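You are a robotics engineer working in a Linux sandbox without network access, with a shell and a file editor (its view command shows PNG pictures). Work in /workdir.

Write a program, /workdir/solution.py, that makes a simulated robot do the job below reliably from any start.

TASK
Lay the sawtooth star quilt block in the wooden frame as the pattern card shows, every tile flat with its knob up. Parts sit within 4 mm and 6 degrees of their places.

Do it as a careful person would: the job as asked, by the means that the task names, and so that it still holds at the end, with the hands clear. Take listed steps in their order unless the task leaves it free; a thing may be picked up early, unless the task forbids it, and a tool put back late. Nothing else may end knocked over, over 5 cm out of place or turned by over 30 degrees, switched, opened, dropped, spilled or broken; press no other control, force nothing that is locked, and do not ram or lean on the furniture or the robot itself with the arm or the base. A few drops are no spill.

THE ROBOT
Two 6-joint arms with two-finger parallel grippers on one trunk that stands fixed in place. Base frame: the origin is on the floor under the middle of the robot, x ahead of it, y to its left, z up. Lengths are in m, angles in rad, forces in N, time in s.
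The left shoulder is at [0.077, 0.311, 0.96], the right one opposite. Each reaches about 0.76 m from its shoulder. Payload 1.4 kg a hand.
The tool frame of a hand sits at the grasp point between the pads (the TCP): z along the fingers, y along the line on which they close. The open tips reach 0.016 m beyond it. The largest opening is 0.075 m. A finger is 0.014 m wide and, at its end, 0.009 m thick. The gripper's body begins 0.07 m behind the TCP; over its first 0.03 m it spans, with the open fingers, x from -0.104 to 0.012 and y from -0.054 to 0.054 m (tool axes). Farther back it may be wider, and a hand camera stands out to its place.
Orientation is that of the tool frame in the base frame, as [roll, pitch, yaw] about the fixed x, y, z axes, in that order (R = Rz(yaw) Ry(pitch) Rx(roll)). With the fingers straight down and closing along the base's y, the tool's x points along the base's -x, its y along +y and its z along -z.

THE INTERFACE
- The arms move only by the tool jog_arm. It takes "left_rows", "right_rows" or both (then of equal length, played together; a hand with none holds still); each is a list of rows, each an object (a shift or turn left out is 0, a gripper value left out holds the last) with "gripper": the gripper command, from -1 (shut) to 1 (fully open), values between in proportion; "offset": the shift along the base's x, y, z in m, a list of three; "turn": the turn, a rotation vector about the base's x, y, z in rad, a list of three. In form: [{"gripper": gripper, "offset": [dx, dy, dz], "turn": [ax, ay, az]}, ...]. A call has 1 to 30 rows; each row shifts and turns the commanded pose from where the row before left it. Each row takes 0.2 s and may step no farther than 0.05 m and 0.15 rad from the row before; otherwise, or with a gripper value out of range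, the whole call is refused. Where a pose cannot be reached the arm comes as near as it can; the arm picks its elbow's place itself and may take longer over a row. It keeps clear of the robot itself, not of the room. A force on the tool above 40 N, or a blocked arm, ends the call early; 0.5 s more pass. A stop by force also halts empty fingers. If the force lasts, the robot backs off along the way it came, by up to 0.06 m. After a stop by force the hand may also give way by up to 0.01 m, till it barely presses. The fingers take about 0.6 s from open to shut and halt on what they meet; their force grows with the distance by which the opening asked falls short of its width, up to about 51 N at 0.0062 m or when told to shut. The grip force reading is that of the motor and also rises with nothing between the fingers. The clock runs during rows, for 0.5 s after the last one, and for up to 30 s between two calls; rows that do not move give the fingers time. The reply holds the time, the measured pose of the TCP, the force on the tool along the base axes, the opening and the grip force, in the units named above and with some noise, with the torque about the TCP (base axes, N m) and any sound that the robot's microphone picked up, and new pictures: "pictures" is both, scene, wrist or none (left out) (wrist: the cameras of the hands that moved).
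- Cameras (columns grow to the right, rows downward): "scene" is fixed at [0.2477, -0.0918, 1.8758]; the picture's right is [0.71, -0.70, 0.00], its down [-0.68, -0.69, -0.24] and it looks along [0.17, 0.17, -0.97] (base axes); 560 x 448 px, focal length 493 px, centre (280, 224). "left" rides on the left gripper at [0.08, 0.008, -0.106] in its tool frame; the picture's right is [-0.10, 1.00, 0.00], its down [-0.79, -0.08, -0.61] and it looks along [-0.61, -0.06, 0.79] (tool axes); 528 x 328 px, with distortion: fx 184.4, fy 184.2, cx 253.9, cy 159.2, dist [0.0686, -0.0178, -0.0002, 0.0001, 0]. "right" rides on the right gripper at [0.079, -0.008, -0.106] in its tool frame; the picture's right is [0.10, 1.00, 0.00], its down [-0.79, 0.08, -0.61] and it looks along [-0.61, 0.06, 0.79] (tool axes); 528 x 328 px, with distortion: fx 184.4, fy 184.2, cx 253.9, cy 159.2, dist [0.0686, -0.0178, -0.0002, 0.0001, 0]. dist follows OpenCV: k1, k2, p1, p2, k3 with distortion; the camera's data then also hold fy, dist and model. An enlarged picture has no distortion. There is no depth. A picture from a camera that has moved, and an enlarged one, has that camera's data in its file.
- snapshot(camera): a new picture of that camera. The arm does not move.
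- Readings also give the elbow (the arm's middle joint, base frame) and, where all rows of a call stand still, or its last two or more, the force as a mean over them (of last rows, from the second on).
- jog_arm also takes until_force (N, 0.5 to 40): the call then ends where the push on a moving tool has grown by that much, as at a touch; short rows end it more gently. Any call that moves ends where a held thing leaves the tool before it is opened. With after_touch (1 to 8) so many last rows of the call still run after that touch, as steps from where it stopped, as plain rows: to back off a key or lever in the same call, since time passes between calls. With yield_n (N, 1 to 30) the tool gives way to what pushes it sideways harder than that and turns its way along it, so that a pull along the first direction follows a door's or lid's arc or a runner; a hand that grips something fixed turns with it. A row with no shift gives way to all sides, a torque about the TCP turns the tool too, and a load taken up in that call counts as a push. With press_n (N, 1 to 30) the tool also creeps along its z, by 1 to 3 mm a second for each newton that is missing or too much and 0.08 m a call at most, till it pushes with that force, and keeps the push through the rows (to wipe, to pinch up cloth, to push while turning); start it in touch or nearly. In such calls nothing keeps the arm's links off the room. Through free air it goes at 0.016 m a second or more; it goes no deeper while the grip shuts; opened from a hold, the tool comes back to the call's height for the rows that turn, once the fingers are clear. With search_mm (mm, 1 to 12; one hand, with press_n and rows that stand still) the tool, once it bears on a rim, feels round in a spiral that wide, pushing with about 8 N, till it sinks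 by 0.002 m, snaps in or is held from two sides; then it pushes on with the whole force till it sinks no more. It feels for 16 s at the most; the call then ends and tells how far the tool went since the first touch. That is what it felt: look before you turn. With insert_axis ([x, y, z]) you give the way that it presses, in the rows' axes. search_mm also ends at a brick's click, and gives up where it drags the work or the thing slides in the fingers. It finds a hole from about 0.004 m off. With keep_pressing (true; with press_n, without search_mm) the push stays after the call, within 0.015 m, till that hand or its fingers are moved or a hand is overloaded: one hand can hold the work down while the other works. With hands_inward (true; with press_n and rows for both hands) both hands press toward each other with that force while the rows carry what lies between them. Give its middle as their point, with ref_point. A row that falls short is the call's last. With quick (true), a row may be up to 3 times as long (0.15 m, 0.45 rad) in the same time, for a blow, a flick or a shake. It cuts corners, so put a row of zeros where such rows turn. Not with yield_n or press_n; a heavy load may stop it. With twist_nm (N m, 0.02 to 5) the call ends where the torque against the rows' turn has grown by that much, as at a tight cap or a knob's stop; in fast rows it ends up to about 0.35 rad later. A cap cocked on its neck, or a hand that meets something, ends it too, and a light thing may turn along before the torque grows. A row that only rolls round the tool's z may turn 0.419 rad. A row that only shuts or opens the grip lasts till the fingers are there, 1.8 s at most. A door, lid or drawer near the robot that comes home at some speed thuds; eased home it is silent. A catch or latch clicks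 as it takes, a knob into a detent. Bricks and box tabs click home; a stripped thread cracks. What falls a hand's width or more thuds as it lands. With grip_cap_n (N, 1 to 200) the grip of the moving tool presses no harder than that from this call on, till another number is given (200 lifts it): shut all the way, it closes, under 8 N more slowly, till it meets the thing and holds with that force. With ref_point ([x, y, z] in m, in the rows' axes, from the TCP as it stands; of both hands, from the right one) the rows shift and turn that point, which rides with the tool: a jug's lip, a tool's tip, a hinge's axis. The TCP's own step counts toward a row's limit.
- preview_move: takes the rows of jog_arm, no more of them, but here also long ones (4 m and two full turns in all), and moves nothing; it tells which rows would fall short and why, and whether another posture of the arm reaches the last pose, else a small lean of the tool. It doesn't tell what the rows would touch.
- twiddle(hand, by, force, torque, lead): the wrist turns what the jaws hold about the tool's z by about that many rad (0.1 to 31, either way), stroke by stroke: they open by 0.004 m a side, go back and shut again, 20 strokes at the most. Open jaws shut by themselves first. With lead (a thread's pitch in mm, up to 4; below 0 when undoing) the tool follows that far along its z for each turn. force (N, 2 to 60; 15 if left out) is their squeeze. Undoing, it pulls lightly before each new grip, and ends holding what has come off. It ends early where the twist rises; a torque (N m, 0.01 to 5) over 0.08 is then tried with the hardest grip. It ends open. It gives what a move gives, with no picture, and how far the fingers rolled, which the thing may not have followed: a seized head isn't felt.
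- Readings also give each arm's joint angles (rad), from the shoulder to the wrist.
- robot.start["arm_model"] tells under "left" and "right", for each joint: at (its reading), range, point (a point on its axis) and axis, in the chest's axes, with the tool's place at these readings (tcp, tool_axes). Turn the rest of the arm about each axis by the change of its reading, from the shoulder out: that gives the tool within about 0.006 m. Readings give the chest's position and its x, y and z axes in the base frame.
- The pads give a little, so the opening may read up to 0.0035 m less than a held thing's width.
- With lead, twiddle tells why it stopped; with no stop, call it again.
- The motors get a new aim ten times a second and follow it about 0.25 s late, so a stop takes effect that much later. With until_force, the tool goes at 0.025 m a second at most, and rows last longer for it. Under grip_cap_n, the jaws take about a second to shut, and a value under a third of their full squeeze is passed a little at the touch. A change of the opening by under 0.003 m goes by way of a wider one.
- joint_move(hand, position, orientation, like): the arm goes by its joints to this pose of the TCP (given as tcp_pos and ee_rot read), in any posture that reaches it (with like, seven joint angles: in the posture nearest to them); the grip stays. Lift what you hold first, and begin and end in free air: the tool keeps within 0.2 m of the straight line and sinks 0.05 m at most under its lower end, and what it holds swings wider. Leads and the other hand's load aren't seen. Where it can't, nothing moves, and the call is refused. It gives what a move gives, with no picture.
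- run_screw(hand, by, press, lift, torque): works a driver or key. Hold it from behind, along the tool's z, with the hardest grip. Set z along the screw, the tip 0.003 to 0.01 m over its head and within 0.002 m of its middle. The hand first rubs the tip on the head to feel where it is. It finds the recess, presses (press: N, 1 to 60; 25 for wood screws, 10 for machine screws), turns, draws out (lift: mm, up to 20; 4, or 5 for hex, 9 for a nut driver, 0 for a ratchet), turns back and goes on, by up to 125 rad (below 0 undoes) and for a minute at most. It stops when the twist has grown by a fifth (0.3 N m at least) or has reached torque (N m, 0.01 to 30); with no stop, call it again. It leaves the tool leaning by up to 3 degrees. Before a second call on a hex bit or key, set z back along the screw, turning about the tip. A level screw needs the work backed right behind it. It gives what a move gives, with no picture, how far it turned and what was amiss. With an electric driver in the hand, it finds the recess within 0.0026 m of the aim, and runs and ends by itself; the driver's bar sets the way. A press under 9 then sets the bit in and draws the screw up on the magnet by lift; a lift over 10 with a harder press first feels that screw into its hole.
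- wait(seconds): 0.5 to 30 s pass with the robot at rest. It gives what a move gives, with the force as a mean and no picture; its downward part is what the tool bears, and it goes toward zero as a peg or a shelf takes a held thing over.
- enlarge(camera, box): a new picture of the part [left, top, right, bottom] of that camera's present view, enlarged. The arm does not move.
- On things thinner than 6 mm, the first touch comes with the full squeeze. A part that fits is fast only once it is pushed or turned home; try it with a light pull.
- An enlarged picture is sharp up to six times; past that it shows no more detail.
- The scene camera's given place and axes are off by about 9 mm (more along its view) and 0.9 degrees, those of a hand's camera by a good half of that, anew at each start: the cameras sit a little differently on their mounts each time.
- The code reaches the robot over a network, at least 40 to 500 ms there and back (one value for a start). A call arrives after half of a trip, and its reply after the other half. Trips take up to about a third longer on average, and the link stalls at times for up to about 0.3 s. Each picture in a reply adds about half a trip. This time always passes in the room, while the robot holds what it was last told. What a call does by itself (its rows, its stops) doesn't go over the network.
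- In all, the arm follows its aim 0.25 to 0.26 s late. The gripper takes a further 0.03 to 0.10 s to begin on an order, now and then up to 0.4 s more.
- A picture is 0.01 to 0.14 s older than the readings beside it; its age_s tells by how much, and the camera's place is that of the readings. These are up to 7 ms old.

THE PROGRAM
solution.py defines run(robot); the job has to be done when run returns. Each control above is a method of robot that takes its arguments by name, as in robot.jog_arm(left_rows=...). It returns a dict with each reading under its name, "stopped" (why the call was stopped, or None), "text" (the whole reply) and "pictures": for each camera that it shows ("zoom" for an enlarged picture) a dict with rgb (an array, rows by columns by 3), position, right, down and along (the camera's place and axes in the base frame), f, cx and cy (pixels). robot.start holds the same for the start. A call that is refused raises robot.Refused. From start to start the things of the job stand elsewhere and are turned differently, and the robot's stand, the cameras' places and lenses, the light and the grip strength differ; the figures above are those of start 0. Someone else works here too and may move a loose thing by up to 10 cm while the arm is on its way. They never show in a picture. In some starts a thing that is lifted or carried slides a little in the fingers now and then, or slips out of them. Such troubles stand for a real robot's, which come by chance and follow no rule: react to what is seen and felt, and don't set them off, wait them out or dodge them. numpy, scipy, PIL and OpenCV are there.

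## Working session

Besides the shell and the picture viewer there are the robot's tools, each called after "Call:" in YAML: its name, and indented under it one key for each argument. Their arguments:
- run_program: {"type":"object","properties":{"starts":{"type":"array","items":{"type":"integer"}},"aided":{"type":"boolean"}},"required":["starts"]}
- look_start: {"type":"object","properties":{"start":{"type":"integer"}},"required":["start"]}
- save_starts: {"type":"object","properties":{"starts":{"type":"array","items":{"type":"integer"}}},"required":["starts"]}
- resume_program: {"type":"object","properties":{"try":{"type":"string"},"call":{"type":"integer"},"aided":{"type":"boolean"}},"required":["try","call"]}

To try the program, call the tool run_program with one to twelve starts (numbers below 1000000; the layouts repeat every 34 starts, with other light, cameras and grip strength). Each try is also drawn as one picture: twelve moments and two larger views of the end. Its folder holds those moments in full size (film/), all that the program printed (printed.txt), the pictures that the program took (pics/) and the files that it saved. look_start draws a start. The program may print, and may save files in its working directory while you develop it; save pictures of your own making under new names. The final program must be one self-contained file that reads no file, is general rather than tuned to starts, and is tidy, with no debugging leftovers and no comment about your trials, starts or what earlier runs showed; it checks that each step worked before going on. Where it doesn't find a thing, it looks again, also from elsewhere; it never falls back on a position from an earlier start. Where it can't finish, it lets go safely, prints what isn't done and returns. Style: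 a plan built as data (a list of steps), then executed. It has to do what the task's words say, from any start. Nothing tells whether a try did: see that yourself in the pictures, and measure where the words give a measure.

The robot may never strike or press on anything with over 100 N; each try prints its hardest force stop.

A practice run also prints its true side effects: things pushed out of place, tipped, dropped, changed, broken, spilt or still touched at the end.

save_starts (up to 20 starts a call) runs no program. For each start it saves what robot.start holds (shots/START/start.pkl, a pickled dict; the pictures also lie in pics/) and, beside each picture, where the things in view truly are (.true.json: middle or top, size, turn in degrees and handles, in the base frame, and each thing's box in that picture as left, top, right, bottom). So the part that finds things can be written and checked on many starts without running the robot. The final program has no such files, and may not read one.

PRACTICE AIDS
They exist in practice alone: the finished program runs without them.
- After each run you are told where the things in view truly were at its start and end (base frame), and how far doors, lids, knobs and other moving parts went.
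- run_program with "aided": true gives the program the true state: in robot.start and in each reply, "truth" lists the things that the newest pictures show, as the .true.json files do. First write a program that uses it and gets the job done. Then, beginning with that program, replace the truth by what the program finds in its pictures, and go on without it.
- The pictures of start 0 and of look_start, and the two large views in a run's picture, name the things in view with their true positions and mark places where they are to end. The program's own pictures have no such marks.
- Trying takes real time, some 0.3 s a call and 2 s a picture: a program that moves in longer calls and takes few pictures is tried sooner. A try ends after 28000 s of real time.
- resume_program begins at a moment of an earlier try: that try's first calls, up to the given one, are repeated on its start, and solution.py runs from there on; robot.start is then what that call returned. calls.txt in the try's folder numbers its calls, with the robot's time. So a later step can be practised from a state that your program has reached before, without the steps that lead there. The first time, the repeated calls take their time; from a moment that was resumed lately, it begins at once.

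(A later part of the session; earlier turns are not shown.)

Call:
run_program:
  starts: [47,60,5,3,11,16]

```text
start 47: the program ran to its end; ended at 1137 s after 785 calls; force stops 0; side effects: none; picture: runs/017_start47/film.png
truly, at the start (base frame, m): quilt block frame middle [0.52, -0.09, 0.755], turned -90.0 degrees; square tile middle [0.372, 0.064, 0.758], turned -103.0 degrees; square tile middle [0.54, -0.454, 0.756], turned -51.0 degrees; square tile middle [0.547, 0.14, 0.76], turned -50.0 degrees; square tile middle [0.689, -0.201, 0.76], turned 165.0 degrees; large triangle tile middle [0.72, -0.014, 0.756], turned 94.0 degrees; large triangle tile middle [0.622, -0.387, 0.76], turned -79.0 degrees; large triangle tile middle [0.38, 0.28, 0.755], turned 51.0 degrees; large triangle tile middle [0.766, -0.283, 0.752], turned -108.0 degrees; small triangle tile middle [0.742, 0.141, 0.752], turned -87.0 degrees; small triangle tile middle [0.51, -0.262, 0.76], turned 10.0 degrees; small triangle tile middle [0.529, 0.067, 0.76], turned -61.0 degrees; small triangle tile middle [0.516, -0.344, 0.76], turned -92.0 degrees; small triangle tile middle [0.419, -0.267, 0.76], turned 93.0 degrees; small triangle tile middle [0.684, -0.108, 0.76], turned -86.0 degrees; small triangle tile middle [0.453, -0.422, 0.76], turned 22.0 degrees
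truly, at the end (base frame, m): quilt block frame middle [0.52, -0.09, 0.755], turned -90.0 degrees; square tile middle [0.371, 0.064, 0.758], turned -102.0 degrees; square tile middle [0.54, -0.454, 0.756], turned -51.0 degrees; square tile middle [0.426, 0.175, 0.76], turned -75.0 degrees; square tile middle [0.683, -0.192, 0.76], turned 160.0 degrees; large triangle tile middle [0.766, -0.118, 0.752], turned 86.0 degrees; large triangle tile middle [0.622, -0.387, 0.76], turned -79.0 degrees; large triangle tile middle [0.38, 0.28, 0.755], turned 51.0 degrees; large triangle tile middle [0.747, -0.269, 0.752], turned -128.0 degrees; small triangle tile middle [0.764, 0.256, 0.752], turned -85.0 degrees; small triangle tile middle [0.51, -0.262, 0.76], turned 10.0 degrees; small triangle tile middle [0.422, -0.338, 0.76], turned -102.0 degrees; small triangle tile middle [0.516, -0.344, 0.76], turned -92.0 degrees; small triangle tile middle [0.419, -0.267, 0.76], turned 93.0 degrees; small triangle tile middle [0.676, -0.112, 0.76], turned -86.0 degrees; small triangle tile middle [0.453, -0.422, 0.76], turned 22.0 degrees
Trying again: the left arm cannot get at the yellow tile.
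Trying again: the right arm cannot get at the blue tile.
Trying again: a red tile is not where it was.
Not laid: green square, green square, green square, green square, red small, red small, red small, red small, yellow small, yellow small, yellow small, yellow small, blue large, blue large, blue large, blue large.

start 60: the program ran to its end; ended at 1400 s after 847 calls; force stops 0; side effects: none; picture: runs/017_start60/film.png
truly, at the start (base frame, m): quilt block frame middle [0.52, -0.09, 0.755], turned -90.0 degrees; square tile middle [0.371, -0.138, 0.758], turned 82.0 degrees; square tile middle [0.774, -0.264, 0.752], turned 87.0 degrees; square tile middle [0.557, 0.247, 0.76], turned 134.0 degrees; square tile middle [0.547, -0.285, 0.76], turned 5.0 degrees; large triangle tile middle [0.54, 0.095, 0.76], turned 164.0 degrees; large triangle tile middle [0.381, -0.418, 0.761], turned -63.0 degrees; large triangle tile middle [0.735, 0.051, 0.752], turned 130.0 degrees; large triangle tile middle [0.651, -0.365, 0.76], turned 94.0 degrees; small triangle tile middle [0.353, 0.172, 0.751], turned -151.0 degrees; small triangle tile middle [0.751, -0.12, 0.752], turned 110.0 degrees; small triangle tile middle [0.668, -0.155, 0.76], turned 162.0 degrees; small triangle tile middle [0.739, -0.425, 0.752], turned 6.0 degrees; small triangle tile middle [0.536, -0.449, 0.757], turned -22.0 degrees; small triangle tile middle [0.369, 0.013, 0.758], turned -173.0 degrees; small triangle tile middle [0.474, -0.285, 0.76], turned 72.0 degrees
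truly, at the end (base frame, m): quilt block frame middle [0.52, -0.09, 0.755], turned -90.0 degrees; square tile middle [0.371, -0.138, 0.758], turned 83.0 degrees; square tile middle [0.776, -0.331, 0.752], turned 95.0 degrees; square tile middle [0.44, -0.36, 0.76], turned 63.0 degrees; square tile middle [0.547, -0.285, 0.76], turned 5.0 degrees; large triangle tile middle [0.507, 0.088, 0.76], turned 108.0 degrees; large triangle tile middle [0.381, -0.419, 0.76], turned -64.0 degrees; large triangle tile middle [0.735, 0.051, 0.752], turned 130.0 degrees; large triangle tile middle [0.651, -0.365, 0.76], turned 94.0 degrees; small triangle tile middle [0.353, 0.172, 0.751], turned -152.0 degrees; small triangle tile middle [0.422, 0.1, 0.76], turned 122.0 degrees; small triangle tile middle [0.529, -0.347, 0.76], turned 137.0 degrees; small triangle tile middle [0.739, -0.425, 0.752], turned 6.0 degrees; small triangle tile middle [0.536, -0.449, 0.757], turned -22.0 degrees; small triangle tile middle [0.369, 0.013, 0.758], turned -173.0 degrees; small triangle tile middle [0.474, -0.285, 0.76], turned 72.0 degrees
Not laid: green square, green square, green square, green square, red small, red small, red small, red small, yellow small, yellow small, yellow small, yellow small, blue large, blue large, blue large, blue large.

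start 5: the program ran to its end; ended at 537 s after 339 calls; force stops 0; side effects: none; picture: runs/017_start5/film.png
truly, at the start (base frame, m): quilt block frame middle [0.37, -0.09, 0.755], turned -90.0 degrees; square tile middle [0.274, 0.122, 0.76], turned 127.0 degrees; square tile middle [0.542, -0.157, 0.76], turned 111.0 degrees; square tile middle [0.602, 0.052, 0.752], turned -19.0 degrees; square tile middle [0.249, -0.38, 0.76], turned 135.0 degrees; large triangle tile middle [0.552, -0.077, 0.76], turned 153.0 degrees; large triangle tile middle [0.387, -0.267, 0.76], turned -21.0 degrees; large triangle tile middle [0.53, 0.271, 0.757], turned 87.0 degrees; large triangle tile middle [0.501, -0.365, 0.76], turned 94.0 degrees; small triangle tile middle [0.276, 0.335, 0.752], turned -144.0 degrees; small triangle tile middle [0.615, -0.345, 0.752], turned 3.0 degrees; small triangle tile middle [0.274, 0.244, 0.76], turned -146.0 degrees; small triangle tile middle [0.634, -0.428, 0.752], turned 38.0 degrees; small triangle tile middle [0.434, -0.413, 0.76], turned 174.0 degrees; small triangle tile middle [0.362, 0.08, 0.76], turned 160.0 degrees; small triangle tile middle [0.32, -0.47, 0.752], turned -90.0 degrees
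truly, at the end (base frame, m): quilt block frame middle [0.37, -0.09, 0.755], turned -90.0 degrees; square tile middle [0.438, -0.022, 0.766], turned 90.0 degrees; square tile middle [0.302, -0.022, 0.766], turned -180.0 degrees; square tile middle [0.438, -0.158, 0.766], turned -90.0 degrees; square tile middle [0.303, -0.158, 0.766], turned -180.0 degrees; large triangle tile middle [0.553, -0.077, 0.76], turned 153.0 degrees; large triangle tile middle [0.387, -0.267, 0.76], turned -21.0 degrees; large triangle tile middle [0.53, 0.271, 0.757], turned 87.0 degrees; large triangle tile middle [0.501, -0.365, 0.76], turned 94.0 degrees; small triangle tile middle [0.276, 0.335, 0.752], turned -144.0 degrees; small triangle tile middle [0.615, -0.345, 0.752], turned 3.0 degrees; small triangle tile middle [0.273, 0.244, 0.76], turned -146.0 degrees; small triangle tile middle [0.634, -0.428, 0.752], turned 38.0 degrees; small triangle tile middle [0.434, -0.413, 0.76], turned 174.0 degrees; small triangle tile middle [0.362, 0.08, 0.76], turned 160.0 degrees; small triangle tile middle [0.437, -0.066, 0.766], turned 90.0 degrees
Not laid: red small, red small, red small, yellow small, yellow small, yellow small, yellow small, blue large, blue large, blue large, blue large.

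start 3: the program ran to its end; ended at 540 s after 322 calls; force stops 0; side effects: none; picture: runs/017_start3/film.png
truly, at the start (base frame, m): quilt block frame middle [0.42, 0.01, 0.755], turned -90.0 degrees; square tile middle [0.394, 0.272, 0.76], turned -165.0 degrees; square tile middle [0.461, -0.265, 0.76], turned -90.0 degrees; square tile middle [0.474, 0.374, 0.756], turned 69.0 degrees; square tile middle [0.662, -0.321, 0.752], turned 21.0 degrees; large triangle tile middle [0.605, 0.082, 0.759], turned -178.0 degrees; large triangle tile middle [0.257, -0.213, 0.755], turned 132.0 degrees; large triangle tile middle [0.64, 0.201, 0.752], turned 110.0 degrees; large triangle tile middle [0.551, -0.265, 0.76], turned 94.0 degrees; small triangle tile middle [0.364, 0.38, 0.752], turned 65.0 degrees; small triangle tile middle [0.394, -0.202, 0.76], turned -17.0 degrees; small triangle tile middle [0.297, 0.32, 0.76], turned 96.0 degrees; small triangle tile middle [0.481, -0.345, 0.755], turned -21.0 degrees; small triangle tile middle [0.525, -0.171, 0.76], turned 112.0 degrees; small triangle tile middle [0.568, 0.376, 0.752], turned 175.0 degrees; small triangle tile middle [0.651, -0.191, 0.752], turned 126.0 degrees
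truly, at the end (base frame, m): quilt block frame middle [0.42, 0.01, 0.755], turned -90.0 degrees; square tile middle [0.352, 0.078, 0.766], turned -180.0 degrees; square tile middle [0.488, 0.078, 0.766], turned 0.0 degrees; square tile middle [0.352, -0.058, 0.766], turned 0.0 degrees; square tile middle [0.488, -0.058, 0.766], turned 0.0 degrees; large triangle tile middle [0.606, 0.082, 0.759], turned -177.0 degrees; large triangle tile middle [0.257, -0.213, 0.755], turned 132.0 degrees; large triangle tile middle [0.64, 0.201, 0.752], turned 110.0 degrees; large triangle tile middle [0.551, -0.265, 0.76], turned 94.0 degrees; small triangle tile middle [0.364, 0.38, 0.752], turned 65.0 degrees; small triangle tile middle [0.394, -0.202, 0.76], turned -17.0 degrees; small triangle tile middle [0.297, 0.32, 0.76], turned 96.0 degrees; small triangle tile middle [0.481, -0.345, 0.755], turned -22.0 degrees; small triangle tile middle [0.487, 0.034, 0.766], turned 89.0 degrees; small triangle tile middle [0.568, 0.376, 0.752], turned 175.0 degrees; small triangle tile middle [0.651, -0.191, 0.752], turned 126.0 degrees
Not laid: red small, red small, red small, yellow small, yellow small, yellow small, yellow small, blue large, blue large, blue large, blue large.

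start 11: the program ran to its end; ended at 408 s after 286 calls; force stops 0; side effects: none; picture: runs/017_start11/film.png
truly, at the start (base frame, m): quilt block frame middle [0.47, -0.19, 0.755], turned -90.0 degrees; square tile middle [0.347, -0.007, 0.76], turned -138.0 degrees; square tile middle [0.526, -0.542, 0.758], turned 112.0 degrees; square tile middle [0.451, 0.196, 0.752], turned 30.0 degrees; square tile middle [0.655, -0.35, 0.759], turned -64.0 degrees; large triangle tile middle [0.63, 0.078, 0.76], turned 45.0 degrees; large triangle tile middle [0.332, -0.47, 0.761], turned -75.0 degrees; large triangle tile middle [0.686, -0.235, 0.752], turned -79.0 degrees; large triangle tile middle [0.634, -0.45, 0.76], turned 141.0 degrees; small triangle tile middle [0.64, 0.175, 0.752], turned -91.0 degrees; small triangle tile middle [0.448, -0.349, 0.76], turned 64.0 degrees; small triangle tile middle [0.487, -0.038, 0.76], turned -152.0 degrees; small triangle tile middle [0.5, -0.435, 0.76], turned 100.0 degrees; small triangle tile middle [0.359, -0.362, 0.76], turned 88.0 degrees; small triangle tile middle [0.538, 0.11, 0.76], turned -130.0 degrees; small triangle tile middle [0.535, -0.367, 0.76], turned 70.0 degrees
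truly, at the end (base frame, m): quilt block frame middle [0.47, -0.19, 0.755], turned -90.0 degrees; square tile middle [0.538, -0.122, 0.766], turned -180.0 degrees; square tile middle [0.402, -0.123, 0.766], turned 180.0 degrees; square tile middle [0.402, -0.258, 0.766], turned 0.0 degrees; square tile middle [0.538, -0.257, 0.766], turned -90.0 degrees; large triangle tile middle [0.63, 0.078, 0.76], turned 45.0 degrees; large triangle tile middle [0.331, -0.47, 0.761], turned -76.0 degrees; large triangle tile middle [0.686, -0.235, 0.752], turned -79.0 degrees; large triangle tile middle [0.634, -0.45, 0.76], turned 141.0 degrees; small triangle tile middle [0.64, 0.175, 0.752], turned -91.0 degrees; small triangle tile middle [0.448, -0.349, 0.76], turned 64.0 degrees; small triangle tile middle [0.487, -0.038, 0.76], turned -152.0 degrees; small triangle tile middle [0.5, -0.435, 0.76], turned 100.0 degrees; small triangle tile middle [0.537, -0.166, 0.766], turned 90.0 degrees; small triangle tile middle [0.538, 0.11, 0.76], turned -130.0 degrees; small triangle tile middle [0.535, -0.367, 0.76], turned 70.0 degrees
Trouble: the right arm was stopped: out of reach.
Not laid: red small, red small, red small, yellow small, yellow small, yellow small, yellow small, blue large, blue large, blue large, blue large.

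start 16: the program ran to its end; ended at 438 s after 292 calls; force stops 0; side effects: none; picture: runs/017_start16/film.png
truly, at the start (base frame, m): quilt block frame middle [0.37, -0.04, 0.755], turned -90.0 degrees; square tile middle [0.286, 0.191, 0.76], turned -94.0 degrees; square tile middle [0.369, -0.227, 0.76], turned 141.0 degrees; square tile middle [0.528, -0.081, 0.76], turned 121.0 degrees; square tile middle [0.564, -0.176, 0.757], turned -122.0 degrees; large triangle tile middle [0.288, 0.341, 0.754], turned -84.0 degrees; large triangle tile middle [0.239, -0.342, 0.76], turned 150.0 degrees; large triangle tile middle [0.609, 0.126, 0.752], turned 111.0 degrees; large triangle tile middle [0.616, -0.362, 0.752], turned -116.0 degrees; small triangle tile middle [0.416, 0.222, 0.76], turned 159.0 degrees; small triangle tile middle [0.196, 0.001, 0.752], turned -146.0 degrees; small triangle tile middle [0.637, 0.236, 0.752], turned 90.0 degrees; small triangle tile middle [0.338, -0.315, 0.76], turned -160.0 degrees; small triangle tile middle [0.252, -0.215, 0.76], turned 18.0 degrees; small triangle tile middle [0.472, 0.12, 0.76], turned 148.0 degrees; small triangle tile middle [0.384, -0.399, 0.757], turned 120.0 degrees
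truly, at the end (base frame, m): quilt block frame middle [0.37, -0.04, 0.755], turned -90.0 degrees; square tile middle [0.437, 0.028, 0.766], turned -90.0 degrees; square tile middle [0.302, 0.027, 0.766], turned 180.0 degrees; square tile middle [0.302, -0.107, 0.766], turned 90.0 degrees; square tile middle [0.438, -0.108, 0.766], turned -90.0 degrees; large triangle tile middle [0.288, 0.342, 0.754], turned -84.0 degrees; large triangle tile middle [0.239, -0.342, 0.76], turned 150.0 degrees; large triangle tile middle [0.609, 0.126, 0.752], turned 111.0 degrees; large triangle tile middle [0.616, -0.362, 0.752], turned -116.0 degrees; small triangle tile middle [0.416, 0.222, 0.76], turned 159.0 degrees; small triangle tile middle [0.196, 0.001, 0.752], turned -146.0 degrees; small triangle tile middle [0.637, 0.236, 0.752], turned 90.0 degrees; small triangle tile middle [0.338, -0.315, 0.76], turned -160.0 degrees; small triangle tile middle [0.252, -0.215, 0.76], turned 18.0 degrees; small triangle tile middle [0.472, 0.12, 0.76], turned 148.0 degrees; small triangle tile middle [0.437, -0.016, 0.766], turned 90.0 degrees
Trying again: the green tile has slid in the fingers.
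Not laid: red small, red small, red small, yellow small, yellow small, yellow small, yellow small, blue large, blue large, blue large, blue large.
```

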